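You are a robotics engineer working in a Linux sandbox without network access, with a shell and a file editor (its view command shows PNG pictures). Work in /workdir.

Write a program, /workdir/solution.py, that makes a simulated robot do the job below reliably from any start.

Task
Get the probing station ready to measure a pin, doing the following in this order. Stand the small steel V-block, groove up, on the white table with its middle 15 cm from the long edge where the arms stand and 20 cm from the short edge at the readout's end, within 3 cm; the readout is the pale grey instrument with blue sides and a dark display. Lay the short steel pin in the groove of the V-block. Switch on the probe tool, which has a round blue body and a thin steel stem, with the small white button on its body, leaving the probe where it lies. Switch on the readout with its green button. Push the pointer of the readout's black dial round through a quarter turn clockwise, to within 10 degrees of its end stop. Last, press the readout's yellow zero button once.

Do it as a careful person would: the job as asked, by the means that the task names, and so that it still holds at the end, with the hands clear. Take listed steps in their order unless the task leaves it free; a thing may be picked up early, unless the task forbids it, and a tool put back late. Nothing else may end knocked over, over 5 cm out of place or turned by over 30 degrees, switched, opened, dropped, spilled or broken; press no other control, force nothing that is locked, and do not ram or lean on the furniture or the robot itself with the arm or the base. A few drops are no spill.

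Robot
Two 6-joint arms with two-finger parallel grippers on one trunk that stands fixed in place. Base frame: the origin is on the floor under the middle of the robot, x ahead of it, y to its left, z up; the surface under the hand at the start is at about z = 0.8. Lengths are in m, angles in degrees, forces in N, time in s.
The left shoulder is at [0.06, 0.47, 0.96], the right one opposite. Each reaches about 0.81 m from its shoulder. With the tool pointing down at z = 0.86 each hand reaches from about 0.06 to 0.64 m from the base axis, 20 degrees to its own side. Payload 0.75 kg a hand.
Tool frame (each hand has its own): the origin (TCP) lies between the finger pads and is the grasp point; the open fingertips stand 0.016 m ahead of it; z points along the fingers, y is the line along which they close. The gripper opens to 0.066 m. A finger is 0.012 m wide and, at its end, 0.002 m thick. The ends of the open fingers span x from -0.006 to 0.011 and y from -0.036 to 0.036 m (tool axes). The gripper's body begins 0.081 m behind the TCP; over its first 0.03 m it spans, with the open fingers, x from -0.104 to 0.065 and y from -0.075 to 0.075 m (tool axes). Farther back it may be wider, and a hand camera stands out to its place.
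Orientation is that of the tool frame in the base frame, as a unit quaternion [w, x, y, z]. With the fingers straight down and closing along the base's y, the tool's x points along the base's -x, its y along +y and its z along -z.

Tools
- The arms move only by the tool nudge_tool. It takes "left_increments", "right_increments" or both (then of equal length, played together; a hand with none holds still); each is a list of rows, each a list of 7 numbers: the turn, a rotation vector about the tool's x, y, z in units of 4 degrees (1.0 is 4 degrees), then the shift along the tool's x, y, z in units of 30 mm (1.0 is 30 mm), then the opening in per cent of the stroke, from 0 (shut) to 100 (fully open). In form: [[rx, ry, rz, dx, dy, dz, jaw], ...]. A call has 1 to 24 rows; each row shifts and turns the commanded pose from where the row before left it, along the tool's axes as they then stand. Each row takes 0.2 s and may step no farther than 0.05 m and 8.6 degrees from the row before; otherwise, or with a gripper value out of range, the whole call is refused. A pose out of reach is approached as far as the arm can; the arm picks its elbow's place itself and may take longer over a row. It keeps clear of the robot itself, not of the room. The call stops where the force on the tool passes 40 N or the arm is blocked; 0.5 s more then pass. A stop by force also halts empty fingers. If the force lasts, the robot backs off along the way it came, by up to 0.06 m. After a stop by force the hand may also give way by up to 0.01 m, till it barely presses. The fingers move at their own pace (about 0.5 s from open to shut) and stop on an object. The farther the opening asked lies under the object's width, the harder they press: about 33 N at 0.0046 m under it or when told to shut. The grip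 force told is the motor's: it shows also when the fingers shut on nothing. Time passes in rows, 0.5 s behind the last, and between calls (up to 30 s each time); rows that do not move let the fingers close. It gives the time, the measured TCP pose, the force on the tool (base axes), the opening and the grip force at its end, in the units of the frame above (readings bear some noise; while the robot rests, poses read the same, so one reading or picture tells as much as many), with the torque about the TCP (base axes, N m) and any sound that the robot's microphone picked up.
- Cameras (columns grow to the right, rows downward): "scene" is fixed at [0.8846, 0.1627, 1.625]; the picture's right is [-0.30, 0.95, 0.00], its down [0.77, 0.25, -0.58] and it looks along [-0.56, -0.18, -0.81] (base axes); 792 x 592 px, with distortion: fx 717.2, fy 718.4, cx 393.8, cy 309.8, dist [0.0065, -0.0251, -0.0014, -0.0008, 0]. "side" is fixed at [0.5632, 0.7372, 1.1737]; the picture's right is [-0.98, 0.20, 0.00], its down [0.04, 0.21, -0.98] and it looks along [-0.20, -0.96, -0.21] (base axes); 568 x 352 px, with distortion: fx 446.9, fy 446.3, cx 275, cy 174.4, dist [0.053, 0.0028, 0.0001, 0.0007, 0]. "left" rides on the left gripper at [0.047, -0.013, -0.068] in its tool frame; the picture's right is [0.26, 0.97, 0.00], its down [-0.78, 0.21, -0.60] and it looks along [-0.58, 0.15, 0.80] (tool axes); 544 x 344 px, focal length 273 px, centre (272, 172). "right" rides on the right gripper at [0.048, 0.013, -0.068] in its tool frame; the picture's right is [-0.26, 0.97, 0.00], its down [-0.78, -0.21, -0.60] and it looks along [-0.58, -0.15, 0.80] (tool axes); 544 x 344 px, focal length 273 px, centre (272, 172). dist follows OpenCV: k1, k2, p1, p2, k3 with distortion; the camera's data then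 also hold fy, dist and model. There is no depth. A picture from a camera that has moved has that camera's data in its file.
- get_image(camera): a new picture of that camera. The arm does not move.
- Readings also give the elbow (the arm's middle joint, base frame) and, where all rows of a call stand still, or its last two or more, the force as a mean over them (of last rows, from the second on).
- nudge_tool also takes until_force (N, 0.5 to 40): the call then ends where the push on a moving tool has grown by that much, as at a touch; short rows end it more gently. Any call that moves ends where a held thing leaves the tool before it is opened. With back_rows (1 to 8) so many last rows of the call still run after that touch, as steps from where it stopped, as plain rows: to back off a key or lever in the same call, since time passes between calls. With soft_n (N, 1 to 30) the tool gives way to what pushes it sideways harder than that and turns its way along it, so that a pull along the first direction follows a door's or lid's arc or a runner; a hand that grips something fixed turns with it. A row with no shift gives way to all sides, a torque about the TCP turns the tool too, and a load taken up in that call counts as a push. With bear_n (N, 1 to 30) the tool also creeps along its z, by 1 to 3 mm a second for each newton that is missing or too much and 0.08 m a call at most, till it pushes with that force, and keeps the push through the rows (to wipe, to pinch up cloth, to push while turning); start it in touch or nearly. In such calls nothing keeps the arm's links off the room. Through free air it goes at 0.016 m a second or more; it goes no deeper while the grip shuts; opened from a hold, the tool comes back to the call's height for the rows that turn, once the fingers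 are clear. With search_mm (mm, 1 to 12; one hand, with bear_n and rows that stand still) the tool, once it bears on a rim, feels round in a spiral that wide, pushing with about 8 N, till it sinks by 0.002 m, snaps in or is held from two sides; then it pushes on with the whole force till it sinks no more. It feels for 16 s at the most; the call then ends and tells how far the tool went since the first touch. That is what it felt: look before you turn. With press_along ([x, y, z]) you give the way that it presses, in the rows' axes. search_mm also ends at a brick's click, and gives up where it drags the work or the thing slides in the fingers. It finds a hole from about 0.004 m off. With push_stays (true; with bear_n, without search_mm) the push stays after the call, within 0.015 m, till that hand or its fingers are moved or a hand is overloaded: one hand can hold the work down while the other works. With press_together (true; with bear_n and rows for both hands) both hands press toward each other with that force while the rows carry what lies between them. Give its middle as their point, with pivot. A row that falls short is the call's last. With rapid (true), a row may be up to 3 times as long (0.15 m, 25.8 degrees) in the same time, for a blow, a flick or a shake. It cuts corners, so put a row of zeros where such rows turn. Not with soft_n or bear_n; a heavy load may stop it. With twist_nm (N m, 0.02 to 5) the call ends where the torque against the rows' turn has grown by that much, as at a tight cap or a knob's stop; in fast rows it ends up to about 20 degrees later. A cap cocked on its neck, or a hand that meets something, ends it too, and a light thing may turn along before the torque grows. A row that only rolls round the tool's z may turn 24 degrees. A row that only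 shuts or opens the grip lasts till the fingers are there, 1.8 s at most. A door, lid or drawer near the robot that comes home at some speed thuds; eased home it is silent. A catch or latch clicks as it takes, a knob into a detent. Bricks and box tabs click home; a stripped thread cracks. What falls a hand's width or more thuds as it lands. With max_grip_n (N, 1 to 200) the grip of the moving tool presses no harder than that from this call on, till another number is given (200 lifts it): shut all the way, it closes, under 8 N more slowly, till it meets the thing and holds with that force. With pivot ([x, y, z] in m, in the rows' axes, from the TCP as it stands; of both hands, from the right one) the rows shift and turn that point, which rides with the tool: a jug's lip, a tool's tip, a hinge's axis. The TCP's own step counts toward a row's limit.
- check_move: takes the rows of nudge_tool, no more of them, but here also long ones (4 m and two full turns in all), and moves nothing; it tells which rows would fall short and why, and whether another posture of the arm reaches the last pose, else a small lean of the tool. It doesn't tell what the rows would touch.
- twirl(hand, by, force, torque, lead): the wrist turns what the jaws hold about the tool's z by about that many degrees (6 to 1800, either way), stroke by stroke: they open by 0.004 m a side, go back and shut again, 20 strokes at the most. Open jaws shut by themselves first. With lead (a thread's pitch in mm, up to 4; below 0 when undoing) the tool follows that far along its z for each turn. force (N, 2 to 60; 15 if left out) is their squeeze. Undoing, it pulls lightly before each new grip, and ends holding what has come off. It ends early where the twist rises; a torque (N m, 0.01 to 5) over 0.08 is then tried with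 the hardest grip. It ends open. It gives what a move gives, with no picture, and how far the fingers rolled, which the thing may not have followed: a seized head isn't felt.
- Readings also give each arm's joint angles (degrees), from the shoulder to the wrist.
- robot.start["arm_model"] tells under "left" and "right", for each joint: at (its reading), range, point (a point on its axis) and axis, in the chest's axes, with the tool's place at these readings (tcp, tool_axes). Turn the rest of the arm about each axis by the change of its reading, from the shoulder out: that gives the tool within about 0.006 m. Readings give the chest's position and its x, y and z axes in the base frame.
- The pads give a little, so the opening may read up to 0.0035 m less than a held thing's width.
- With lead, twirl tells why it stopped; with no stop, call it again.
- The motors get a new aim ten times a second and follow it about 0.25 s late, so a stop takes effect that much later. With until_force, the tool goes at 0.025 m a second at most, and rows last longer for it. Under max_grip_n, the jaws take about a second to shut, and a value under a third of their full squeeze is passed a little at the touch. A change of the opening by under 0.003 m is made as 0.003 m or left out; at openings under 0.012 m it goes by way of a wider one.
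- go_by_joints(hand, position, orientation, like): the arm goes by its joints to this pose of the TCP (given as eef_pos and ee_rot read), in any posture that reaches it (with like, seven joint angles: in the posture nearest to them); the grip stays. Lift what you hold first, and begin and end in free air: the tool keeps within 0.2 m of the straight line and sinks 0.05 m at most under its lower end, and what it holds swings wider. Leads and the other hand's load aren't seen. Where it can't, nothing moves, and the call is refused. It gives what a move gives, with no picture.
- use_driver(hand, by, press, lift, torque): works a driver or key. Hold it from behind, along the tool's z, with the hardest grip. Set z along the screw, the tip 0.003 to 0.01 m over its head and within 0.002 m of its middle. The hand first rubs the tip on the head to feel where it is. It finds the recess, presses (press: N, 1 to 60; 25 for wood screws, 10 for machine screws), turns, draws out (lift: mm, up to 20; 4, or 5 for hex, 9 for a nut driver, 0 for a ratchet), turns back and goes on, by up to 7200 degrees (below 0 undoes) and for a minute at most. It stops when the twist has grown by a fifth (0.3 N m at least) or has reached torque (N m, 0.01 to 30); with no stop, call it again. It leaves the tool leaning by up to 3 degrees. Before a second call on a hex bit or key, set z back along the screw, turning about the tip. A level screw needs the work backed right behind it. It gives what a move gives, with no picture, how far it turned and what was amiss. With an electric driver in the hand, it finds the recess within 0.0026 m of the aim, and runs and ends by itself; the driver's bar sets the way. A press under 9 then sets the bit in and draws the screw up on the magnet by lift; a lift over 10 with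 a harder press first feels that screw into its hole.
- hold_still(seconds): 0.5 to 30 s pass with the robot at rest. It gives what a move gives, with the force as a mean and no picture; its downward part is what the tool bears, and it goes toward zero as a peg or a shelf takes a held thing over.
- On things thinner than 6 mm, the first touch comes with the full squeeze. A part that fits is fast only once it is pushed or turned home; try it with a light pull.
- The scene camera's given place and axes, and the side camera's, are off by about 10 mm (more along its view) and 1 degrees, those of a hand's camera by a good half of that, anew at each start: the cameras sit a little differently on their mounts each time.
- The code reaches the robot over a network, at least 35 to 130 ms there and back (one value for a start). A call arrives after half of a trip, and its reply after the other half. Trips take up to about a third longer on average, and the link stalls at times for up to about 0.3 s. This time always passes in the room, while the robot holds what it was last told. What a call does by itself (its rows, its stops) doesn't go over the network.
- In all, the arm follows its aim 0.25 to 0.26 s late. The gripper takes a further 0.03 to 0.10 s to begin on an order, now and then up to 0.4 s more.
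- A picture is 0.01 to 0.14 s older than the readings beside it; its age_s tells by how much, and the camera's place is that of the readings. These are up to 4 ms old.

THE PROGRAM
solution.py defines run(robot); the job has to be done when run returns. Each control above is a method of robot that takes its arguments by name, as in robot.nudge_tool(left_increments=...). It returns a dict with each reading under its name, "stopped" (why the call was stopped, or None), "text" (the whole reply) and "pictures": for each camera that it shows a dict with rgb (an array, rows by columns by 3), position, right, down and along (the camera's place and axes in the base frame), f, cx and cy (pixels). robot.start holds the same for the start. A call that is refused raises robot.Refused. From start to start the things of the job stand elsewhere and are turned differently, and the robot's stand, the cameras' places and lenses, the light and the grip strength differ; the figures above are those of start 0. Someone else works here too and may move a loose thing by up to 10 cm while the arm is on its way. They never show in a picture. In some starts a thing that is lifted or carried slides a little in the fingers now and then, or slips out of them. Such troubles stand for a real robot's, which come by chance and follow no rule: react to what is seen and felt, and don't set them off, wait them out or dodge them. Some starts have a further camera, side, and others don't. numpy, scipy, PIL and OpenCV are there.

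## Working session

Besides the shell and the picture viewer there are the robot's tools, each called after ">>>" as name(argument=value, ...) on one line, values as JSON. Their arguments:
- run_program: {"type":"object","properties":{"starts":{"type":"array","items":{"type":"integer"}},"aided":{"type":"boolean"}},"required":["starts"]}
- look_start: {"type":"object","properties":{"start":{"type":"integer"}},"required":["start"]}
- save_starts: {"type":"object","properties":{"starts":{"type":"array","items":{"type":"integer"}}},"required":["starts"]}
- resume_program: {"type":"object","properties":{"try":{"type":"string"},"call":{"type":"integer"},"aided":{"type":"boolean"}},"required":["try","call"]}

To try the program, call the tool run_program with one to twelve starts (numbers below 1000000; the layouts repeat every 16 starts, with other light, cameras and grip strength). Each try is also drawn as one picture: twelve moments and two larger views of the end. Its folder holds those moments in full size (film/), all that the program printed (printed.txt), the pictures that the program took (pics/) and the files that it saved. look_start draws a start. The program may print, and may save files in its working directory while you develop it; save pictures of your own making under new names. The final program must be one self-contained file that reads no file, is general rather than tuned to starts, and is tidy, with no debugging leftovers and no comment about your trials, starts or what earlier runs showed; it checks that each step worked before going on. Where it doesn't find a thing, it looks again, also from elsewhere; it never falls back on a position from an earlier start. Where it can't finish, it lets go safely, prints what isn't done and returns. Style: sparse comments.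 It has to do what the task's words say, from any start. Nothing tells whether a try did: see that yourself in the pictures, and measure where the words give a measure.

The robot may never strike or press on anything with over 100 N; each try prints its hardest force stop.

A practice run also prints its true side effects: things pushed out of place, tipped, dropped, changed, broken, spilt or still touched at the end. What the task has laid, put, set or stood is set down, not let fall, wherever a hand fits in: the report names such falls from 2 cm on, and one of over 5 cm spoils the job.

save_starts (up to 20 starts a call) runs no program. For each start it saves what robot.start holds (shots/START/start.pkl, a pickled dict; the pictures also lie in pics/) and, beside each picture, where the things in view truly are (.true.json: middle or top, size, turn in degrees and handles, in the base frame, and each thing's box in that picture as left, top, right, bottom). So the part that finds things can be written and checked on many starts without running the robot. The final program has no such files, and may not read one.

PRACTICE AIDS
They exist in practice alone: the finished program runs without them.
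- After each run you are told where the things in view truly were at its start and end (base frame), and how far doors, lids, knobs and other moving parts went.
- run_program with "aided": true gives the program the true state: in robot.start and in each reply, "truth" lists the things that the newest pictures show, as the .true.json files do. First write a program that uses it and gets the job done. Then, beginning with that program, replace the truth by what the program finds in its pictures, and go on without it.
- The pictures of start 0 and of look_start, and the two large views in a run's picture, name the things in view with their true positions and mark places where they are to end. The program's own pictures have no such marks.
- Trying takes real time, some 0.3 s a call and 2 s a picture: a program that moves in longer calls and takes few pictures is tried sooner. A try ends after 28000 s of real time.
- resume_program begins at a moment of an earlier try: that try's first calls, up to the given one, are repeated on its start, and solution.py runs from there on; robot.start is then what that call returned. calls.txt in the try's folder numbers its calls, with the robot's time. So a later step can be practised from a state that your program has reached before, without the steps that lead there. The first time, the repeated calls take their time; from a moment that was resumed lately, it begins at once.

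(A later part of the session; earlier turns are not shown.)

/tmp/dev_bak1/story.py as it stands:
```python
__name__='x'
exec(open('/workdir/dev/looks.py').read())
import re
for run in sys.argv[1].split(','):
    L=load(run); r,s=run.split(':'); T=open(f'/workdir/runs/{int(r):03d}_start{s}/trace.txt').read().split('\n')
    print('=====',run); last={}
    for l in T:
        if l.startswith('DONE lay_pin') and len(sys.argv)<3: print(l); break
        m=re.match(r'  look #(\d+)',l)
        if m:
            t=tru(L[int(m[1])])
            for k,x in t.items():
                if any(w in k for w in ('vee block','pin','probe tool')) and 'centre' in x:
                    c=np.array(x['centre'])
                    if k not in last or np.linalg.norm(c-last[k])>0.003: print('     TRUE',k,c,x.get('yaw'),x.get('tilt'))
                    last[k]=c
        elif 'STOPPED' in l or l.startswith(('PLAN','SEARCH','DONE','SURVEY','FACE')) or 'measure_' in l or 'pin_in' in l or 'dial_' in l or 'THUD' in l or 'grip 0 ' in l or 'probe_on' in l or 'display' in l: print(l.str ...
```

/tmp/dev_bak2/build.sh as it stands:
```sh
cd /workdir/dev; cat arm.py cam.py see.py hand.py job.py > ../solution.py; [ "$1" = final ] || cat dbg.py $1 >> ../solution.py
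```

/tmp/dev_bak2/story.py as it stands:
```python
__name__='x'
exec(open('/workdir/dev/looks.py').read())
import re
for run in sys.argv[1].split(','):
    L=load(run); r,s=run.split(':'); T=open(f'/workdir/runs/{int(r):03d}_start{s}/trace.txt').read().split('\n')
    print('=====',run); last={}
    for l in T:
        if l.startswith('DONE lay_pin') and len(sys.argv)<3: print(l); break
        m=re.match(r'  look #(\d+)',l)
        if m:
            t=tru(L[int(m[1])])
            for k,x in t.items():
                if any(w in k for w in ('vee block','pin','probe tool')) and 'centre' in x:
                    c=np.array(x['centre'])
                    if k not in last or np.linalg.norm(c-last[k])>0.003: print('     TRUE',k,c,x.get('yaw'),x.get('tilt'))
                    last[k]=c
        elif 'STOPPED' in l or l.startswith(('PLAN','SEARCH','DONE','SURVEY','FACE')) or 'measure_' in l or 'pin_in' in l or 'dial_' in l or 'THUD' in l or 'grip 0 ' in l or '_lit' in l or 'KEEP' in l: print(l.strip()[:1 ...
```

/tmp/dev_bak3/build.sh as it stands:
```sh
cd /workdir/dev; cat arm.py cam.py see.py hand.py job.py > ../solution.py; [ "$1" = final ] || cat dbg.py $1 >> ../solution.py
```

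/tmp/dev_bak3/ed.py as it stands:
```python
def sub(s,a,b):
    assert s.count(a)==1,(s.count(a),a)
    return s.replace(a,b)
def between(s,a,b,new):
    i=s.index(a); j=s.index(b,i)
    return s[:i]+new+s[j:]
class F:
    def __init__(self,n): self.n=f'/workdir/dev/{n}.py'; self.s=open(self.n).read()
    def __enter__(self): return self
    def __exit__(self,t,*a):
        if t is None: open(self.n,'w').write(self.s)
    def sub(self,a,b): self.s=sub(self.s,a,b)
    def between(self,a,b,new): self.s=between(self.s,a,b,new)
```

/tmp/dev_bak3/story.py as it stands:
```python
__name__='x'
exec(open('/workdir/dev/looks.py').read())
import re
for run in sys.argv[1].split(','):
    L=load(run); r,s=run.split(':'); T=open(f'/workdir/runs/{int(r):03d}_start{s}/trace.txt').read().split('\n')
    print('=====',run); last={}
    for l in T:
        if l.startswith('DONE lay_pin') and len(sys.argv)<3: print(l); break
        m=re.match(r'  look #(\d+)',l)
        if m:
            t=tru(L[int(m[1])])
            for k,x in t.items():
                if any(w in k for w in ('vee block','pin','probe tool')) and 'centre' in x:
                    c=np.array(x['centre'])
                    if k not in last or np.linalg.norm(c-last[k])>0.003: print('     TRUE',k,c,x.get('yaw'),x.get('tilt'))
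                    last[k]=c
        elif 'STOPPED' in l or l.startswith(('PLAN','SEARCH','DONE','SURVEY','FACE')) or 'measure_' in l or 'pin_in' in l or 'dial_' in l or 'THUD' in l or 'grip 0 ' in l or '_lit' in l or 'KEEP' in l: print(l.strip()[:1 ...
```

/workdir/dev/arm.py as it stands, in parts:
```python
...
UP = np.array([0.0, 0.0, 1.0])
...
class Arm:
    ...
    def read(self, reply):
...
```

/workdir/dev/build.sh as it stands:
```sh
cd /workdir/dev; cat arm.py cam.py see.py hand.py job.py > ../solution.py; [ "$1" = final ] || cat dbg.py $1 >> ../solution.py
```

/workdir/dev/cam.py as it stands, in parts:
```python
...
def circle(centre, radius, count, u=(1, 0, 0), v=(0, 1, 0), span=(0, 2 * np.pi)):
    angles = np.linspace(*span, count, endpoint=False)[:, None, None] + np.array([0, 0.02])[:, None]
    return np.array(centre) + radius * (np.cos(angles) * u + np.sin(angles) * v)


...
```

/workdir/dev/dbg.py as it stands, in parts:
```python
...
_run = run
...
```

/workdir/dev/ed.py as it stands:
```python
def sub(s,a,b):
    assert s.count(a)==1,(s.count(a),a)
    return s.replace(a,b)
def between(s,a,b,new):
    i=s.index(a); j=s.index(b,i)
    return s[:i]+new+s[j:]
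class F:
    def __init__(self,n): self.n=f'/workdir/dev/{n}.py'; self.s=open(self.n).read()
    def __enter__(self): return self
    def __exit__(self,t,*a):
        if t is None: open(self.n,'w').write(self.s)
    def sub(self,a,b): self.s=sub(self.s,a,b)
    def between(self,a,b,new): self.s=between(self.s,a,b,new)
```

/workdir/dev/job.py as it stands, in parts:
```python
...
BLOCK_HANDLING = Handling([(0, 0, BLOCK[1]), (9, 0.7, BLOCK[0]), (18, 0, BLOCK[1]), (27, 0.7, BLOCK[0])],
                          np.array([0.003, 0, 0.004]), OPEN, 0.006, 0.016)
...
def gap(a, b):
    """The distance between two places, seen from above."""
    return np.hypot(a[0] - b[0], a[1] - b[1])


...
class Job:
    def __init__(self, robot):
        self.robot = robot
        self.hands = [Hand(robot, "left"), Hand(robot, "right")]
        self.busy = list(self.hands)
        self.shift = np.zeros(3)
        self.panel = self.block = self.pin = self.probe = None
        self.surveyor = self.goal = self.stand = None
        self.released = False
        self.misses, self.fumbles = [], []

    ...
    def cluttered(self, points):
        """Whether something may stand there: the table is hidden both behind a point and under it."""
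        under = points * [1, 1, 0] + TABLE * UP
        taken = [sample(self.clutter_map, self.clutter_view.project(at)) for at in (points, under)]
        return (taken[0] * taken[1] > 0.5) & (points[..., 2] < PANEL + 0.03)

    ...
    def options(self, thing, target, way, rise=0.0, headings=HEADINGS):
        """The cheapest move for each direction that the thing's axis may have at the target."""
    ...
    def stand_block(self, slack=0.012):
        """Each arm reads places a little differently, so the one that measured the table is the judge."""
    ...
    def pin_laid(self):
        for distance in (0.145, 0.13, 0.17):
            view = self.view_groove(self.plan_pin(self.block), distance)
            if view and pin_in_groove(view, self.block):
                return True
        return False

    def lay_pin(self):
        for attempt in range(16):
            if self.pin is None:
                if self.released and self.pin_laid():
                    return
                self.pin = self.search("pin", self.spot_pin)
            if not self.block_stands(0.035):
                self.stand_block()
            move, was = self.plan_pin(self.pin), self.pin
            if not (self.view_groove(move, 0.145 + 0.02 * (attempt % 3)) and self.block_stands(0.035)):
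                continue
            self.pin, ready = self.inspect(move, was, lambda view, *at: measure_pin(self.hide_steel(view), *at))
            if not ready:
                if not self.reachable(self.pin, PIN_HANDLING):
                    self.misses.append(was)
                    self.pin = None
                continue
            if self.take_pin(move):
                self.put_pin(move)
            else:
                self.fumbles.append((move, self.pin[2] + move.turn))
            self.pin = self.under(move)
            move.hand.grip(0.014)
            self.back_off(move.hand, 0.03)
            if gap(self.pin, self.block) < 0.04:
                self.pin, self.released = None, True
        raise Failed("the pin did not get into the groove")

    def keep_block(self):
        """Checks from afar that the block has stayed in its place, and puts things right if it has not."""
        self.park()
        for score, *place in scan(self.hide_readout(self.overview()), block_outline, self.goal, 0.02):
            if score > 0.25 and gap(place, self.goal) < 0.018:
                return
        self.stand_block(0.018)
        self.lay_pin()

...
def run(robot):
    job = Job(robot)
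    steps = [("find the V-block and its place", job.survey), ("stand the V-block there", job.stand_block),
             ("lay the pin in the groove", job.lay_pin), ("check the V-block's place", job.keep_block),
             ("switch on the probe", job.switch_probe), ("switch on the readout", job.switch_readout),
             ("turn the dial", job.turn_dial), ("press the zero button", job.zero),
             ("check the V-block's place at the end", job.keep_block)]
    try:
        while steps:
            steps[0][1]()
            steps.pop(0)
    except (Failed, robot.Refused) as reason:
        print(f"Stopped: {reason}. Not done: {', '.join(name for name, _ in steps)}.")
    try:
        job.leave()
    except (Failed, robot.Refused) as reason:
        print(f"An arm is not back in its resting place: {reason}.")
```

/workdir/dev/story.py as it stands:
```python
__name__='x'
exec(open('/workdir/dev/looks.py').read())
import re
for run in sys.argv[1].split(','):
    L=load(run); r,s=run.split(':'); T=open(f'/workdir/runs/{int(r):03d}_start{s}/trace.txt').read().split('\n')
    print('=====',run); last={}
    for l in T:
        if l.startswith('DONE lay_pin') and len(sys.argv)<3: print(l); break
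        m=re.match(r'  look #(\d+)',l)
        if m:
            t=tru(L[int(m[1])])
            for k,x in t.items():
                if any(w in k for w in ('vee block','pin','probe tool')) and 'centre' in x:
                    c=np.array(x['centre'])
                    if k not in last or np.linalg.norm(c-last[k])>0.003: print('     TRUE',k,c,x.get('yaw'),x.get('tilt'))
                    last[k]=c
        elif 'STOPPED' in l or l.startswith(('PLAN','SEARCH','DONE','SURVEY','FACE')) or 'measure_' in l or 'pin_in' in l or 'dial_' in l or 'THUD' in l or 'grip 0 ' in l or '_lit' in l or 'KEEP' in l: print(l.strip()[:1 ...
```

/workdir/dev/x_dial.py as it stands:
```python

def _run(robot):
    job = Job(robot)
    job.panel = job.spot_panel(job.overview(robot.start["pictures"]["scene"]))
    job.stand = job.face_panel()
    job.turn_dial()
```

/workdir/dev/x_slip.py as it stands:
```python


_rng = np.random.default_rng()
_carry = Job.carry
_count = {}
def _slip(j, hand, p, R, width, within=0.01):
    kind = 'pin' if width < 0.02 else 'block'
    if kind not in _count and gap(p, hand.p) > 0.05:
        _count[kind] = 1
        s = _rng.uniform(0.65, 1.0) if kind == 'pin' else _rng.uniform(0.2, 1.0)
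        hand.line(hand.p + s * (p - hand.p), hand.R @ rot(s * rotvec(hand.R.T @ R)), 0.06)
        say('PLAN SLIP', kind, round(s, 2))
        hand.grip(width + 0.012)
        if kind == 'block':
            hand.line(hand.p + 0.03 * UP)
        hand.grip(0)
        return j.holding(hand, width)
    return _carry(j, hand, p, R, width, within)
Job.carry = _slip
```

>>> run_program(starts=[0,1,4,6,9,10], aided=true)

```text
start 0: the program ran to its end; ended at 358 s after 212 calls; force stops 0; side effects: none; picture: runs/025_start0/film.png
truly, at the start (base frame, m): vee block middle [0.428, -0.11, 0.816], turned 175.0 degrees; table readout end top [0.38, -0.08, 0.8], turned -90.0 degrees; steel dowel pin middle [0.32, -0.05, 0.804], turned -90.0 degrees; probe power button middle [0.526, 0.19, 0.865], slid to -0.0 (shut 0.0, open 0.002); readout power button middle [0.647, 0.191, 0.918], slid to -0.0 (shut 0.0, open 0.002); readout mode dial middle [0.652, 0.078, 0.924], turned to 0.0 degrees (shut 0.0, open 90.0); readout zero button middle [0.647, 0.143, 0.918], slid to -0.0 (shut 0.0, open 0.002); probe roller middle [0.365, 0.19, 0.832], turned to -0.0 degrees (shut 0.0, open 360.0); eraser middle [0.3, -0.17, 0.806], turned -90.0 degrees; probe tool middle [0.452, 0.19, 0.832], turned -90.0 degrees; masking tape middle [0.35, -0.35, 0.812], turned -90.0 degrees
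truly, at the end (base frame, m): vee block middle [0.383, 0.084, 0.816], turned -128.0 degrees; table readout end top [0.38, -0.08, 0.8], turned -90.0 degrees; steel dowel pin middle [0.383, 0.084, 0.823], turned 52.0 degrees; probe power button middle [0.526, 0.192, 0.865], slid to -0.0 (shut 0.0, open 0.002); readout power button middle [0.647, 0.191, 0.918], slid to -0.0 (shut 0.0, open 0.002); readout mode dial middle [0.652, 0.078, 0.924], turned to 90.0 degrees (shut 0.0, open 90.0); readout zero button middle [0.647, 0.143, 0.918], slid to -0.0 (shut 0.0, open 0.002); marker pen middle [0.35, -0.5, 0.809], turned -90.0 degrees; masking tape middle [0.35, -0.35, 0.812], turned -90.0 degrees; probe roller middle [0.365, 0.191, 0.832], turned to -0.0 degrees (shut 0.0, open 360.0); reference ball middle [0.53, -0.3, 0.844], turned -90.0 degrees
truly, parts that move: probe power button slides from 0 (shut) to 2 (open) mm: -0 at the start, -0 to 2 on the way, -0 at the end; readout power button slides from 0 (shut) to 2 (open) mm: -0 at the start, -0 to 1.6 on the way, -0 at the end; readout mode dial turns from 0 (shut) to 90 (open) degrees: 0 at the start, 0 to 90 on the way, 90 at the end; readout zero button slides from 0 (shut) to 2 (open) mm: -0 at the start, -0 to 1.4 on the way, -0 at the end; probe roller turns from 0 (shut) to 360 (open) degrees: -0 at the start, -0 to -0 on the way, -0 at the end; bench supply switch turns from 0 (shut) to 90 (open) degrees: 90 at the start, 90 to 90 on the way, 90 at the end
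stops 0 looks 32 plans 16 ['DONE keep_block t=357.7']

start 1: the program ran to its end; ended at 295 s after 184 calls; force stops 0; side effects: none; picture: runs/025_start1/film.png
truly, at the start (base frame, m): vee block middle [0.422, -0.137, 0.816], turned 45.0 degrees; table readout end top [0.38, -0.13, 0.8], turned -90.0 degrees; steel dowel pin middle [0.32, -0.1, 0.804], turned -90.0 degrees; probe power button middle [0.527, 0.14, 0.865], slid to -0.0 (shut 0.0, open 0.002); readout power button middle [0.647, 0.141, 0.918], slid to -0.0 (shut 0.0, open 0.002); readout mode dial middle [0.652, 0.028, 0.924], turned to 0.0 degrees (shut 0.0, open 90.0); readout zero button middle [0.647, 0.093, 0.918], slid to -0.0 (shut 0.0, open 0.002); probe roller middle [0.365, 0.14, 0.832], turned to -0.0 degrees (shut 0.0, open 360.0); eraser middle [0.3, -0.22, 0.806], turned -90.0 degrees; probe tool middle [0.452, 0.14, 0.832], turned -90.0 degrees
truly, at the end (base frame, m): vee block middle [0.388, 0.045, 0.816], turned 151.0 degrees; table readout end top [0.38, -0.13, 0.8], turned -90.0 degrees; steel dowel pin middle [0.386, 0.041, 0.823], turned 151.0 degrees; probe power button middle [0.527, 0.139, 0.865], slid to -0.0 (shut 0.0, open 0.002); readout power button middle [0.647, 0.141, 0.918], slid to -0.0 (shut 0.0, open 0.002); readout mode dial middle [0.652, 0.028, 0.924], turned to 90.0 degrees (shut 0.0, open 90.0); readout zero button middle [0.647, 0.093, 0.918], slid to -0.0 (shut 0.0, open 0.002); masking tape middle [0.35, -0.4, 0.812], turned -90.0 degrees; marker pen middle [0.35, -0.55, 0.809], turned -90.0 degrees; eraser middle [0.3, -0.22, 0.806], turned -90.0 degrees; reference ball middle [0.53, -0.35, 0.844], turned -90.0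 degrees
truly, parts that move: probe power button slides from 0 (shut) to 2 (open) mm: -0 at the start, -0 to 1.5 on the way, -0 at the end; readout power button slides from 0 (shut) to 2 (open) mm: -0 at the start, -0 to 2 on the way, -0 at the end; readout mode dial turns from 0 (shut) to 90 (open) degrees: 0 at the start, 0 to 90 on the way, 90 at the end; readout zero button slides from 0 (shut) to 2 (open) mm: -0 at the start, -0 to 1.6 on the way, -0 at the end; probe roller turns from 0 (shut) to 360 (open) degrees: -0 at the start, -0 to -0 on the way, -0 at the end; bench supply switch turns from 0 (shut) to 90 (open) degrees: 90 at the start, 90 to 90 on the way, 90 at the end
stops 0 looks 26 plans 15 ['DONE keep_block t=295.4']

start 4: the program ran to its end; ended at 345 s after 209 calls; force stops 0; side effects: none; picture: runs/025_start4/film.png
truly, at the start (base frame, m): vee block middle [0.411, -0.122, 0.816], turned 148.0 degrees; table readout end top [0.38, -0.08, 0.8], turned -90.0 degrees; steel dowel pin middle [0.32, -0.05, 0.804], turned -90.0 degrees; probe power button middle [0.526, 0.19, 0.865], slid to -0.0 (shut 0.0, open 0.002); readout power button middle [0.647, 0.191, 0.918], slid to -0.0 (shut 0.0, open 0.002); readout mode dial middle [0.652, 0.078, 0.924], turned to 0.0 degrees (shut 0.0, open 90.0); readout zero button middle [0.647, 0.143, 0.918], slid to -0.0 (shut 0.0, open 0.002); probe roller middle [0.365, 0.19, 0.832], turned to -0.0 degrees (shut 0.0, open 360.0); marker pen middle [0.35, -0.5, 0.809], turned -90.0 degrees; masking tape middle [0.35, -0.35, 0.812], turned -90.0 degrees; probe tool middle [0.452, 0.19, 0.832], turned -90.0 degrees; reference ball middle [0.53, -0.3, 0.844], turned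 -90.0 degrees
truly, at the end (base frame, m): vee block middle [0.379, 0.074, 0.816], turned 161.0 degrees; table readout end top [0.38, -0.08, 0.8], turned -90.0 degrees; steel dowel pin middle [0.38, 0.078, 0.823], turned 161.0 degrees; probe power button middle [0.526, 0.189, 0.865], slid to -0.0 (shut 0.0, open 0.002); readout power button middle [0.647, 0.191, 0.918], slid to -0.0 (shut 0.0, open 0.002); readout mode dial middle [0.652, 0.078, 0.924], turned to 90.0 degrees (shut 0.0, open 90.0); readout zero button middle [0.647, 0.143, 0.918], slid to -0.0 (shut 0.0, open 0.002); marker pen middle [0.35, -0.5, 0.809], turned -90.0 degrees; masking tape middle [0.35, -0.35, 0.812], turned -90.0 degrees; probe roller middle [0.365, 0.19, 0.832], turned to 0.0 degrees (shut 0.0, open 360.0); reference ball middle [0.53, -0.3, 0.844], turned -90.0 degrees
truly, parts that move: probe power button slides from 0 (shut) to 2 (open) mm: -0 at the start, -0 to 0.9 on the way, -0 at the end; readout power button slides from 0 (shut) to 2 (open) mm: -0 at the start, -0 to 1.3 on the way, -0 at the end; readout mode dial turns from 0 (shut) to 90 (open) degrees: 0 at the start, 0 to 90 on the way, 90 at the end; readout zero button slides from 0 (shut) to 2 (open) mm: -0 at the start, -0 to 1.6 on the way, -0 at the end; probe roller turns from 0 (shut) to 360 (open) degrees: -0 at the start, -0 to -0 on the way, 0 at the end; bench supply switch turns from 0 (shut) to 90 (open) degrees: 90 at the start, 90 to 90 on the way, 90 at the end
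stops 1 looks 30 plans 14 ['DONE keep_block t=345.2']

start 6: the program ran to its end; ended at 362 s after 183 calls; force stops 0; side effects: none; picture: runs/025_start6/film.png
truly, at the start (base frame, m): vee block middle [0.486, -0.088, 0.816], turned 137.0 degrees; table readout end top [0.38, -0.08, 0.8], turned -90.0 degrees; steel dowel pin middle [0.32, -0.05, 0.804], turned -90.0 degrees; probe power button middle [0.526, 0.19, 0.865], slid to -0.0 (shut 0.0, open 0.002); readout power button middle [0.647, 0.191, 0.918], slid to -0.0 (shut 0.0, open 0.002); readout mode dial middle [0.652, 0.078, 0.924], turned to 0.0 degrees (shut 0.0, open 90.0); readout zero button middle [0.647, 0.143, 0.918], slid to -0.0 (shut 0.0, open 0.002); marker pen middle [0.35, -0.5, 0.809], turned -90.0 degrees; probe roller middle [0.365, 0.19, 0.832], turned to -0.0 degrees (shut 0.0, open 360.0); masking tape middle [0.35, -0.35, 0.812], turned -90.0 degrees; probe tool middle [0.452, 0.19, 0.832], turned -90.0 degrees; reference ball middle [0.53, -0.3, 0.844], turned -90.0 degrees
truly, at the end (base frame, m): vee block middle [0.387, 0.078, 0.816], turned 152.0 degrees; table readout end top [0.38, -0.08, 0.8], turned -90.0 degrees; steel dowel pin middle [0.378, 0.046, 0.82], turned 22.0 degrees; probe power button middle [0.526, 0.19, 0.865], slid to -0.0 (shut 0.0, open 0.002); readout power button middle [0.647, 0.191, 0.918], slid to -0.0 (shut 0.0, open 0.002); readout mode dial middle [0.652, 0.078, 0.924], turned to 0.0 degrees (shut 0.0, open 90.0); readout zero button middle [0.647, 0.143, 0.918], slid to -0.0 (shut 0.0, open 0.002); marker pen middle [0.35, -0.5, 0.809], turned -90.0 degrees; masking tape middle [0.35, -0.35, 0.812], turned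 -90.0 degrees; probe roller middle [0.365, 0.19, 0.832], turned to -0.0 degrees (shut 0.0, open 360.0); reference ball middle [0.53, -0.3, 0.844], turned -90.0 degrees
truly, parts that move: probe power button slides from 0 (shut) to 2 (open) mm: -0 at the start, -0 to -0 on the way, -0 at the end; readout power button slides from 0 (shut) to 2 (open) mm: -0 at the start, -0 to -0 on the way, -0 at the end; readout mode dial turns from 0 (shut) to 90 (open) degrees: 0 at the start, 0 to 0 on the way, 0 at the end; readout zero button slides from 0 (shut) to 2 (open) mm: -0 at the start, -0 to -0 on the way, -0 at the end; probe roller turns from 0 (shut) to 360 (open) degrees: -0 at the start, -0 to -0 on the way, -0 at the end
Stopped: the pin was not found within reach. Not done: lay the pin in the groove, check the V-block's place, switch on the probe, switch on the readout, turn the dial, press the zero button, check the V-block's place at the end.
stops 0 looks 36 plans 23 ['DONE stand_block t=89.9']

start 9: the program ran to its end; ended at 246 s after 155 calls; force stops 0; side effects: none; picture: runs/025_start9/film.png
truly, at the start (base frame, m): vee block middle [0.498, -0.091, 0.816], turned 155.0 degrees; table readout end top [0.38, -0.08, 0.8], turned -90.0 degrees; steel dowel pin middle [0.32, -0.05, 0.804], turned -90.0 degrees; probe power button middle [0.527, 0.19, 0.865], slid to -0.0 (shut 0.0, open 0.002); readout power button middle [0.647, 0.191, 0.918], slid to -0.0 (shut 0.0, open 0.002); readout mode dial middle [0.652, 0.078, 0.924], turned to 0.0 degrees (shut 0.0, open 90.0); readout zero button middle [0.647, 0.143, 0.918], slid to -0.0 (shut 0.0, open 0.002); probe roller middle [0.365, 0.19, 0.832], turned to -0.0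 degrees (shut 0.0, open 360.0); eraser middle [0.3, -0.17, 0.806], turned -90.0 degrees; probe tool middle [0.452, 0.19, 0.832], turned -90.0 degrees; masking tape middle [0.35, -0.35, 0.812], turned -90.0 degrees
truly, at the end (base frame, m): vee block middle [0.38, 0.082, 0.816], turned -143.0 degrees; table readout end top [0.38, -0.08, 0.8], turned -90.0 degrees; steel dowel pin middle [0.381, 0.081, 0.824], turned -143.0 degrees; probe power button middle [0.527, 0.189, 0.865], slid to -0.0 (shut 0.0, open 0.002); readout power button middle [0.647, 0.191, 0.918], slid to -0.0 (shut 0.0, open 0.002); readout mode dial middle [0.652, 0.078, 0.924], turned to 90.0 degrees (shut 0.0, open 90.0); readout zero button middle [0.647, 0.143, 0.918], slid to -0.0 (shut 0.0, open 0.002); marker pen middle [0.35, -0.5, 0.809], turned -90.0 degrees; masking tape middle [0.35, -0.35, 0.812], turned -90.0 degrees; probe roller middle [0.365, 0.189, 0.832], turned to -0.0 degrees (shut 0.0, open 360.0); reference ball middle [0.53, -0.3, 0.844], turned -90.0 degrees
truly, parts that move: probe power button slides from 0 (shut) to 2 (open) mm: -0 at the start, -0 to 1 on the way, -0 at the end; readout power button slides from 0 (shut) to 2 (open) mm: -0 at the start, -0 to 2 on the way, -0 at the end; readout mode dial turns from 0 (shut) to 90 (open) degrees: 0 at the start, 0 to 90 on the way, 90 at the end; readout zero button slides from 0 (shut) to 2 (open) mm: -0 at the start, -0 to 2 on the way, -0 at the end; probe roller turns from 0 (shut) to 360 (open) degrees: -0 at the start, -0 to -0 on the way, -0 at the end
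stops 0 looks 21 plans 9 ['DONE keep_block t=245.5']

start 10: the program ran to its end; ended at 235 s after 146 calls; force stops 0; side effects: none; picture: runs/025_start10/film.png
truly, at the start (base frame, m): vee block middle [0.429, -0.053, 0.816], turned -85.0 degrees; table readout end top [0.43, -0.03, 0.8], turned -90.0 degrees; steel dowel pin middle [0.37, 0.0, 0.804], turned -90.0 degrees; probe power button middle [0.576, 0.24, 0.865], slid to -0.0 (shut 0.0, open 0.002); readout power button middle [0.697, 0.241, 0.918], slid to -0.0 (shut 0.0, open 0.002); readout mode dial middle [0.702, 0.128, 0.924], turned to 0.0 degrees (shut 0.0, open 90.0); readout zero button middle [0.697, 0.193, 0.918], slid to -0.0 (shut 0.0, open 0.002); probe roller middle [0.415, 0.24, 0.832], turned to -0.0 degrees (shut 0.0, open 360.0); marker pen middle [0.4, -0.45, 0.809], turned -90.0 degrees; masking tape middle [0.4, -0.3, 0.812], turned -90.0 degrees; probe tool middle [0.502, 0.24, 0.832], turned -90.0 degrees
truly, at the end (base frame, m): vee block middle [0.432, 0.129, 0.816], turned -91.0 degrees; table readout end top [0.43, -0.03, 0.8], turned -90.0 degrees; steel dowel pin middle [0.424, 0.129, 0.823], turned 89.0 degrees; probe power button middle [0.576, 0.24, 0.865], slid to -0.0 (shut 0.0, open 0.002); readout power button middle [0.697, 0.241, 0.918], slid to -0.0 (shut 0.0, open 0.002); readout mode dial middle [0.702, 0.128, 0.924], turned to 90.0 degrees (shut 0.0, open 90.0); readout zero button middle [0.697, 0.193, 0.918], slid to -0.0 (shut 0.0, open 0.002); marker pen middle [0.4, -0.45, 0.809], turned -90.0 degrees; masking tape middle [0.4, -0.3, 0.812], turned -90.0 degrees; probe roller middle [0.415, 0.24, 0.832], turned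 to 0.0 degrees (shut 0.0, open 360.0)
truly, parts that move: probe power button slides from 0 (shut) to 2 (open) mm: -0 at the start, -0 to 0.8 on the way, -0 at the end; readout power button slides from 0 (shut) to 2 (open) mm: -0 at the start, -0 to 2 on the way, -0 at the end; readout mode dial turns from 0 (shut) to 90 (open) degrees: 0 at the start, 0 to 90 on the way, 90 at the end; readout zero button slides from 0 (shut) to 2 (open) mm: -0 at the start, -0 to 1.4 on the way, -0 at the end; probe roller turns from 0 (shut) to 360 (open) degrees: -0 at the start, -0 to -0 on the way, 0 at the end
stops 0 looks 20 plans 9 ['DONE keep_block t=234.3']
```

```bash
cd /workdir && export OMP_NUM_THREADS=1 && python3 dev/story.py 25:0,25:4,25:6 | grep -v "^PLAN [lr]" | cut -c1-130; for s in 1 9 10; do python3 dev/story.py 25:$s | grep -A3 SLIP | cut -c1-100; done
```

```text
===== 25:0
SEARCH readout [0.656 0.068 0.    0.    0.    0.   ]
SEARCH table's edge (array([0.2385, 0.2587, 0.8   ]), np.float64(0.026179938779914945), True)
     TRUE vee block [ 0.428 -0.11   0.816] 175.0 0
     TRUE steel dowel pin [ 0.32  -0.05   0.804] -90.0 90
     TRUE probe tool [0.452 0.19  0.832] -90.0 90
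SEARCH V-block [ 0.4316 -0.0972  1.5708  0.      0.      0.    ]
SURVEY goal [0.384  0.0851 0.8   ] shift [-0.0096  0.0224  0.    ] block [431.6 -97.2  90.    0.    0.    0. ] pin [322.4 -38.4   
measure_block #1 [ 424.1 -110.3   88.6   -8.2   -1.5    0.1] share 0.86
measure_block #2 [ 424.  -109.8   88.5   -5.9   -2.3   -0.5] share 0.92
grip 0 -> 0.0398
PLAN SLIP block 0.33
grip 0 -> 0.0
     TRUE vee block [ 0.412 -0.051  0.816] 170.0 0
measure_block #3 [415.2 -49.   79.5  -0.8  -0.1   0.4] share 0.82
     TRUE vee block [ 0.376 -0.112  0.816] 172.0 0
measure_block #4 [405.2 -68.8  82.9  -2.9  -0.4  -1.8] share 0.22
measure_block #4 [ 380.5 -106.8   81.8   -0.7   -0.1   -0.6] share 0.80
     TRUE vee block [ 0.367 -0.128  0.816] 172.0 0
measure_block #5 [ 371.4 -121.7   84.4    2.2   -1.2   -0.6] share 0.87
measure_block #6 [ 368.3 -123.6   84.9    0.5   -1.5   -1.7] share 0.81
grip 0 -> 0.05
     TRUE vee block [0.388 0.083 0.816] -122.0 0
measure_block #7 [386.   85.1 148.6  -2.9   0.5  -1. ] share 0.82
DONE stand_block t=122.5
measure_block #8 [386.3  83.4 148.3  -3.1   1.6  -0.5] share 0.84
measure_pin #9 [315.2 -51.6   4.    0.    0.    0. ] [0.52 0.05]
measure_pin #10 [317.6 -50.4  -2.    0.    0.    0. ] [0.47 0.01]
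grip 0 -> 0.0065
PLAN SLIP pin 0.79
grip 0 -> 0.0
     TRUE steel dowel pin [0.402 0.041 0.804] 65.0 90
measure_block #11 [387.2  83.8 148.4  -2.1   1.1   0.8] share 0.90
pin_in_groove #11 False 0.02
measure_block #12 [386.9  84.6 148.3  -2.6   0.9   0.7] share 0.87
pin_in_groove #12 False 0.02
measure_block #13 [384.9  82.3 148.1  -4.2   1.5  -1.3] share 0.73
pin_in_groove #13 False 0.02
SEARCH pin [0.4028 0.03   2.7489 0.     0.     0.    ]
measure_block #17 [386.   86.5 148.1  -1.8  -1.    0.7] share 0.80
measure_pin #18 [398.   40.8 155.5   0.    0.    0. ] [0.35 0.  ]
measure_pin #19 [400.4  42.  157.5   0.    0.    0. ] [0.33 0.01]
grip 0 -> 0.0065
     TRUE vee block [0.383 0.085 0.816] -128.0 0
     TRUE steel dowel pin [0.375 0.091 0.852] 57.0 89
remeasure_block #20 [382.4  86.6 141.8  -3.1   0.3   1.1] share 0.83
     TRUE steel dowel pin [0.383 0.084 0.823] 52.0 90
measure_block #21 [382.7  85.6 141.5  -2.7   0.4   1.5] share 0.86
pin_in_groove #21 True 0.18
DONE lay_pin t=254.4
===== 25:4
SEARCH readout [0.644 0.062 0.    0.    0.    0.   ]
SEARCH table's edge (array([0.2207, 0.2585, 0.8   ]), np.float64(-0.008726646259971648), True)
     TRUE vee block [ 0.411 -0.122  0.816] 148.0 0
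     TRUE steel dowel pin [ 0.32  -0.05   0.804] -90.0 90
     TRUE probe tool [0.452 0.19  0.832] -90.0 90
SEARCH V-block [ 0.4028 -0.138   1.0472  0.      0.      0.    ]
SURVEY goal [0.373  0.0716 0.8   ] shift [0.004  0.0144 0.    ] block [ 402.8 -138.    60.     0.     0.     0. ] pin [311.6 -62.4
measure_block #1 [ 415.2 -123.8   57.4    4.2    0.3    1.9] share 0.71
     TRUE vee block [ 0.445 -0.081  0.816] 149.0 0
measure_block #2 [447.6 -86.4  58.7   1.3   1.7   0.9] share 0.83
measure_block #3 [447.  -85.6  59.2   1.    2.2   1.2] share 0.72
measure_block #4 [447.6 -84.9  59.1   1.2   1.9   1.3] share 0.85
grip 0 -> 0.0396
PLAN SLIP block 0.95
grip 0 -> 0.0
     TRUE vee block [0.373 0.063 0.816] 150.0 0
measure_block #5 [369.2  59.3  57.8   1.8  -0.8   1.3] share 0.92
measure_block #6 [370.3  58.2  57.2   2.2  -0.    0.6] share 0.79
measure_block #7 [370.5  59.6  58.    1.2  -1.7  -0.6] share 0.90
grip 0 -> 0.0396
STOPPED left stopped in row 5 (left hand): the held thing left the tool; the commanded pose is now the measured one
     TRUE vee block [0.359 0.07  0.816] 150.0 0
measure_block #8 [356.7  67.7  58.4   0.8  -0.5   0.7] share 0.95
measure_block #9 [356.   66.1  57.6   0.6  -1.1   0. ] share 0.84
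measure_block #10 [357.3  66.7  57.9   1.4  -0.5   0.7] share 0.87
grip 0 -> 0.0396
     TRUE vee block [0.377 0.075 0.816] 162.0 0
measure_block #11 [374.4  71.8  70.2   1.1  -0.7   1.1] share 0.85
DONE stand_block t=151.1
measure_block #12 [379.   72.5  71.5   0.9   0.4   0.4] share 0.81
measure_pin #13 [311.6 -42.   -2.    0.    0.    0. ] [0.54 0.  ]
measure_pin #14 [315.2 -45.6   0.    0.    0.    0. ] [0.51 0.02]
grip 0 -> 0.0066
PLAN SLIP pin 0.66
grip 0 -> 0.0
     TRUE steel dowel pin [0.359 0.009 0.804] -162.0 90
measure_block #15 [376.5  71.7  70.1   3.7   0.4   2. ] share 0.77
measure_pin #16 [353.8   0.7 105.    0.    0.    0. ] [0.65 0.02]
measure_pin #17 [353.8   3.1 108.5   0.    0.    0. ] [0.57 0.02]
grip 0 -> 0.0066
     TRUE steel dowel pin [0.384 0.089 0.852] 166.0 89
remeasure_block #18 [375.5  71.5  70.2  -0.2  -0.1   0.8] share 0.74
     TRUE steel dowel pin [0.38  0.078 0.823] 161.0 90
measure_block #19 [377.6  71.2  69.6   3.2   0.3   1.7] share 0.75
pin_in_groove #19 True 0.26
DONE lay_pin t=248.2
===== 25:6
SEARCH readout [0.636  0.078  0.0262 0.     0.     0.    ]
SEARCH table's edge (array([0.2024, 0.2808, 0.8   ]), np.float64(0.0174532925199433), True)
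     TRUE vee block [ 0.486 -0.088  0.816] 137.0 0
     TRUE steel dowel pin [ 0.32  -0.05   0.804] -90.0 90
     TRUE probe tool [0.452 0.19  0.832] -90.0 90
SEARCH V-block [ 0.4976 -0.0924  0.7854  0.      0.      0.    ]
SURVEY goal [0.3863 0.0808 0.8   ] shift [ 0.0305 -0.0027  0.    ] block [497.6 -92.4  45.    0.    0.    0. ] pin [330.8 -60.    
measure_block #1 [487.4 -86.9  44.5   2.3   1.3   1.1] share 0.88
measure_block #2 [484.9 -87.   44.8   1.5   2.4  -0. ] share 0.87
grip 0 -> 0.0395
PLAN SLIP block 0.22
grip 0 -> 0.0
     TRUE vee block [ 0.46  -0.057  0.816] 140.0 0
measure_block #3 [459.5 -57.3  48.1   0.5   2.8  -0.1] share 0.91
measure_block #4 [459.8 -55.1  48.1   1.3   1.6   0.7] share 0.86
grip 0 -> 0.0395
     TRUE vee block [0.387 0.078 0.816] 152.0 0
measure_block #5 [387.9  74.5  61.8  -1.4   0.6  -1. ] share 0.91
DONE stand_block t=89.9
measure_block #6 [386.9  80.4  59.6   1.9   1.    1.3] share 0.84
measure_pin #7 [310.4 -42.    2.    0.    0.    0. ] [0.48 0.01]
measure_pin #8 [309.2 -43.2  -2.    0.    0.    0. ] [0.51 0.01]
grip 0 -> 0.0063
PLAN SLIP pin 0.89
grip 0 -> 0.0
     TRUE steel dowel pin [0.378 0.046 0.82 ] 22.0 156
measure_block #9 [390.   75.3  62.1  -1.8   2.4  -0.9] share 0.77
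pin_in_groove #9 False 0.02
measure_block #10 [388.8  76.7  61.8  -3.9  -0.6  -2.6] share 0.85
pin_in_groove #10 False 0.02
measure_block #11 [391.3  74.5  62.7  -1.    2.1  -0.5] share 0.76
pin_in_groove #11 False 0.02
SEARCH pin [ 0.3128 -0.3936  2.3562  0.      0.      0.    ]
measure_block #12 [386.4  81.5  59.   -0.2   1.4  -0. ] share 0.85
measure_pin #13 None [0.22 0.05]
measure_pin #13 None [0.22 0.19]
measure_block #14 [389.9  75.6  62.1  -1.3   2.5  -1.2] share 0.78
pin_in_groove #14 False 0.02
measure_block #15 [389.8  75.9  62.1  -2.6   2.   -0.5] share 0.82
pin_in_groove #15 False 0.02
measure_block #16 [389.9  74.9  61.9  -2.6   1.4  -1.7] share 0.76
pin_in_groove #16 False 0.02
SEARCH pin [0.5816 0.288  0.     0.     0.     0.    ]
measure_block #23 [389.9  78.2  62.   -5.9   0.9  -0.6] share 0.84
measure_pin #24 None [0.15 0.06]
measure_pin #24 None [0.15 0.06]
measure_block #25 [390.1  75.5  62.1  -1.6   2.5  -1. ] share 0.79
pin_in_groove #25 False 0.02
measure_block #26 [389.9  75.9  62.1  -2.7   1.9  -0.3] share 0.80
pin_in_groove #26 False 0.02
measure_block #27 [391.1  74.9  62.2   0.2   3.   -0.8] share 0.72
pin_in_groove #27 False 0.02
PLAN SLIP block 0.44
grip 0 -> 0.0
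PLAN right tilt 24 turn 180 heading 60 to [0.386 0.041] cost 9.3
     TRUE vee block [ 0.404 -0.059  0.816] 90.0 0
--
PLAN SLIP pin 0.78
grip 0 -> 0.0
PLAN right tilt 24 turn 0 heading 61 to [0.385 0.047] cost 0.6
PLAN right tilt 24 turn 0 heading 61 to [0.385 0.047] cost 0.6
PLAN SLIP block 0.92
grip 0 -> 0.0
     TRUE vee block [0.39  0.065 0.816] 162.0 0
measure_block #3 [392.7  70.8  75.3  -2.4   1.3   2.9] share 0.89
--
PLAN SLIP pin 0.87
grip 0 -> 0.0
PLAN left tilt 8 turn 180 heading 310 to [0.379 0.089] cost 0.1
     TRUE steel dowel pin [0.381 0.081 0.824] -143.0 90
PLAN SLIP block 0.48
grip 0 -> 0.0
PLAN left tilt 12 turn 270 heading 270 to [0.43  0.133] cost 2.5
     TRUE vee block [0.427 0.036 0.816] -45.0 0
--
PLAN SLIP pin 0.98
grip 0 -> 0.0
PLAN left tilt 8 turn 0 heading 0 to [0.431 0.13 ] cost 0.3
     TRUE steel dowel pin [0.424 0.129 0.823] 89.0 90
```

View /workdir/runs/025_start6/film.png

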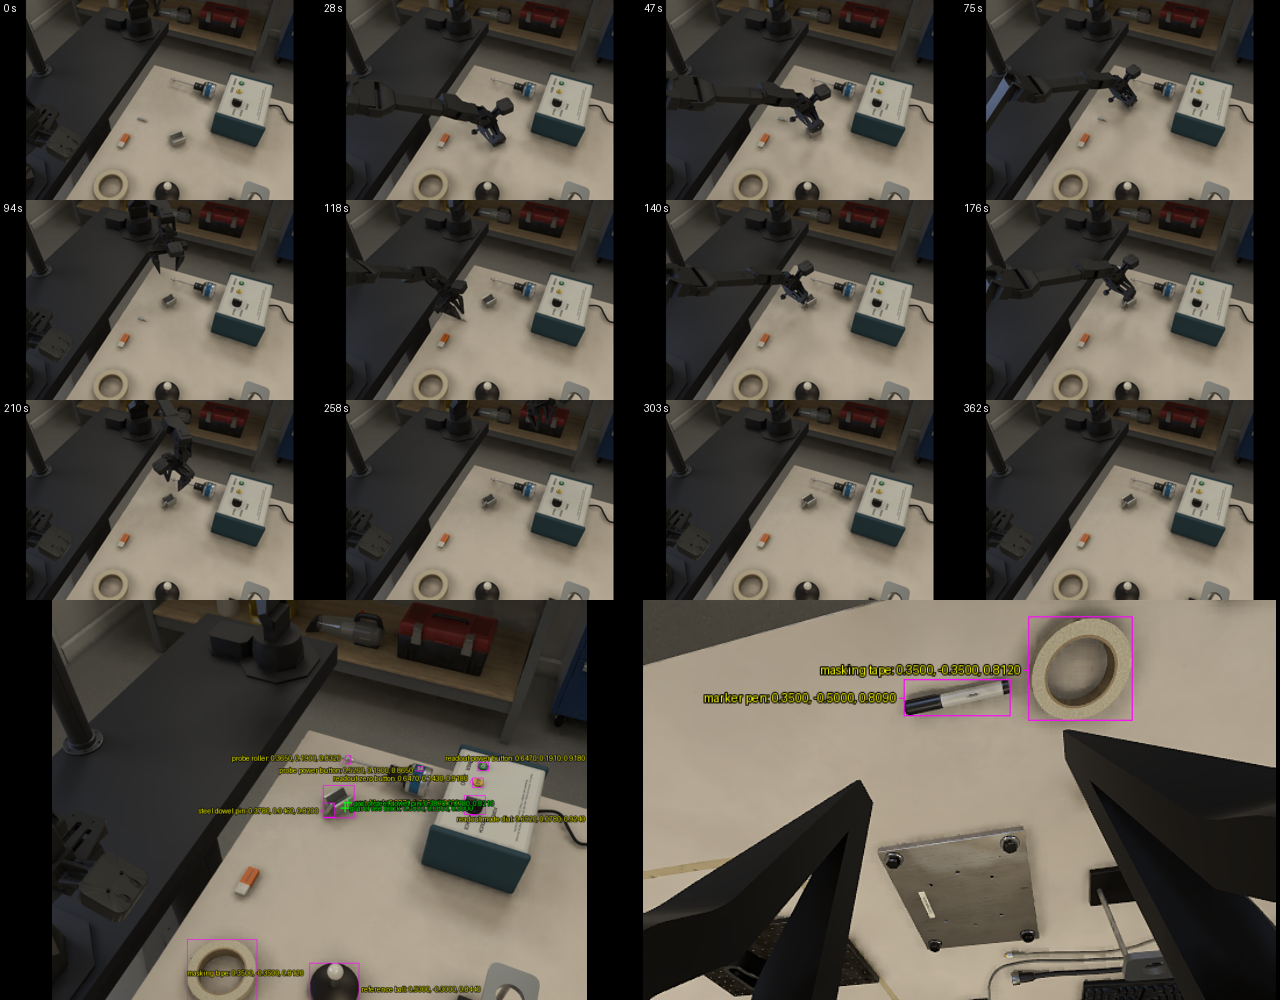

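```bash
cd /workdir && export OMP_NUM_THREADS=1 && cp -r dev /tmp/dev_bak4 && python3 - <<'E'
exec(open('/workdir/dev/ed.py').read())
with F('job') as f:
    f.sub("""        self.surveyor = self.goal = self.stand = None
        self.released = False
""","""        self.surveyor = self.goal = self.stand = self.released = None
""")
    f.sub("if self.released and self.pin_laid():","if self.released is not None and self.pin_laid():")
    f.sub("self.pin, self.released = None, True","self.pin, self.released = None, self.pin")
    f.sub("""    def keep_block(self):""","""    def lay_pin_or_free_it(self):
        \"\"\"A pin that has fallen against the block is neither seen nor gripped, so the block then goes aside.\"\"\"
        def cost(spot):
            crowding = self.cluttered(spot + circle(0.012 * UP, 0.04, 12)[:, 0]).sum()
            return self.options(self.block, spot, BLOCK_HANDLING)[0].min() + 5 * crowding - 200 * gap(spot, self.released)

        try:
            self.lay_pin()
        except Failed:
            if self.released is None:
                raise
            goal, self.goal = self.goal, min(circle(self.goal, 0.075, 12)[:, 0], key=cost)
            self.pin, self.misses = None, []
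            self.stand_block(0.025)
            self.lay_pin()
            self.goal = goal

    def keep_block(self):""")
    f.sub('("lay the pin in the groove", job.lay_pin)','("lay the pin in the groove", job.lay_pin_or_free_it)')
s=open('/workdir/dev/x_slip.py').read()
s=s.replace("_count = {}","_count = {'block': 1}").replace("_rng.uniform(0.65, 1.0) if kind == 'pin'","1 - _rng.uniform(0.012, 0.024) / gap(p, hand.p) if kind == 'pin'")
s+='''def _run(robot):
    job = Job(robot)
    for step in (job.survey, job.stand_block, job.lay_pin_or_free_it, job.keep_block, job.leave):
        step()
'''
open('/workdir/dev/x_slip2.py','w').write(s)
E
sh dev/build.sh x_slip2.py
```

```text
(no output)
```

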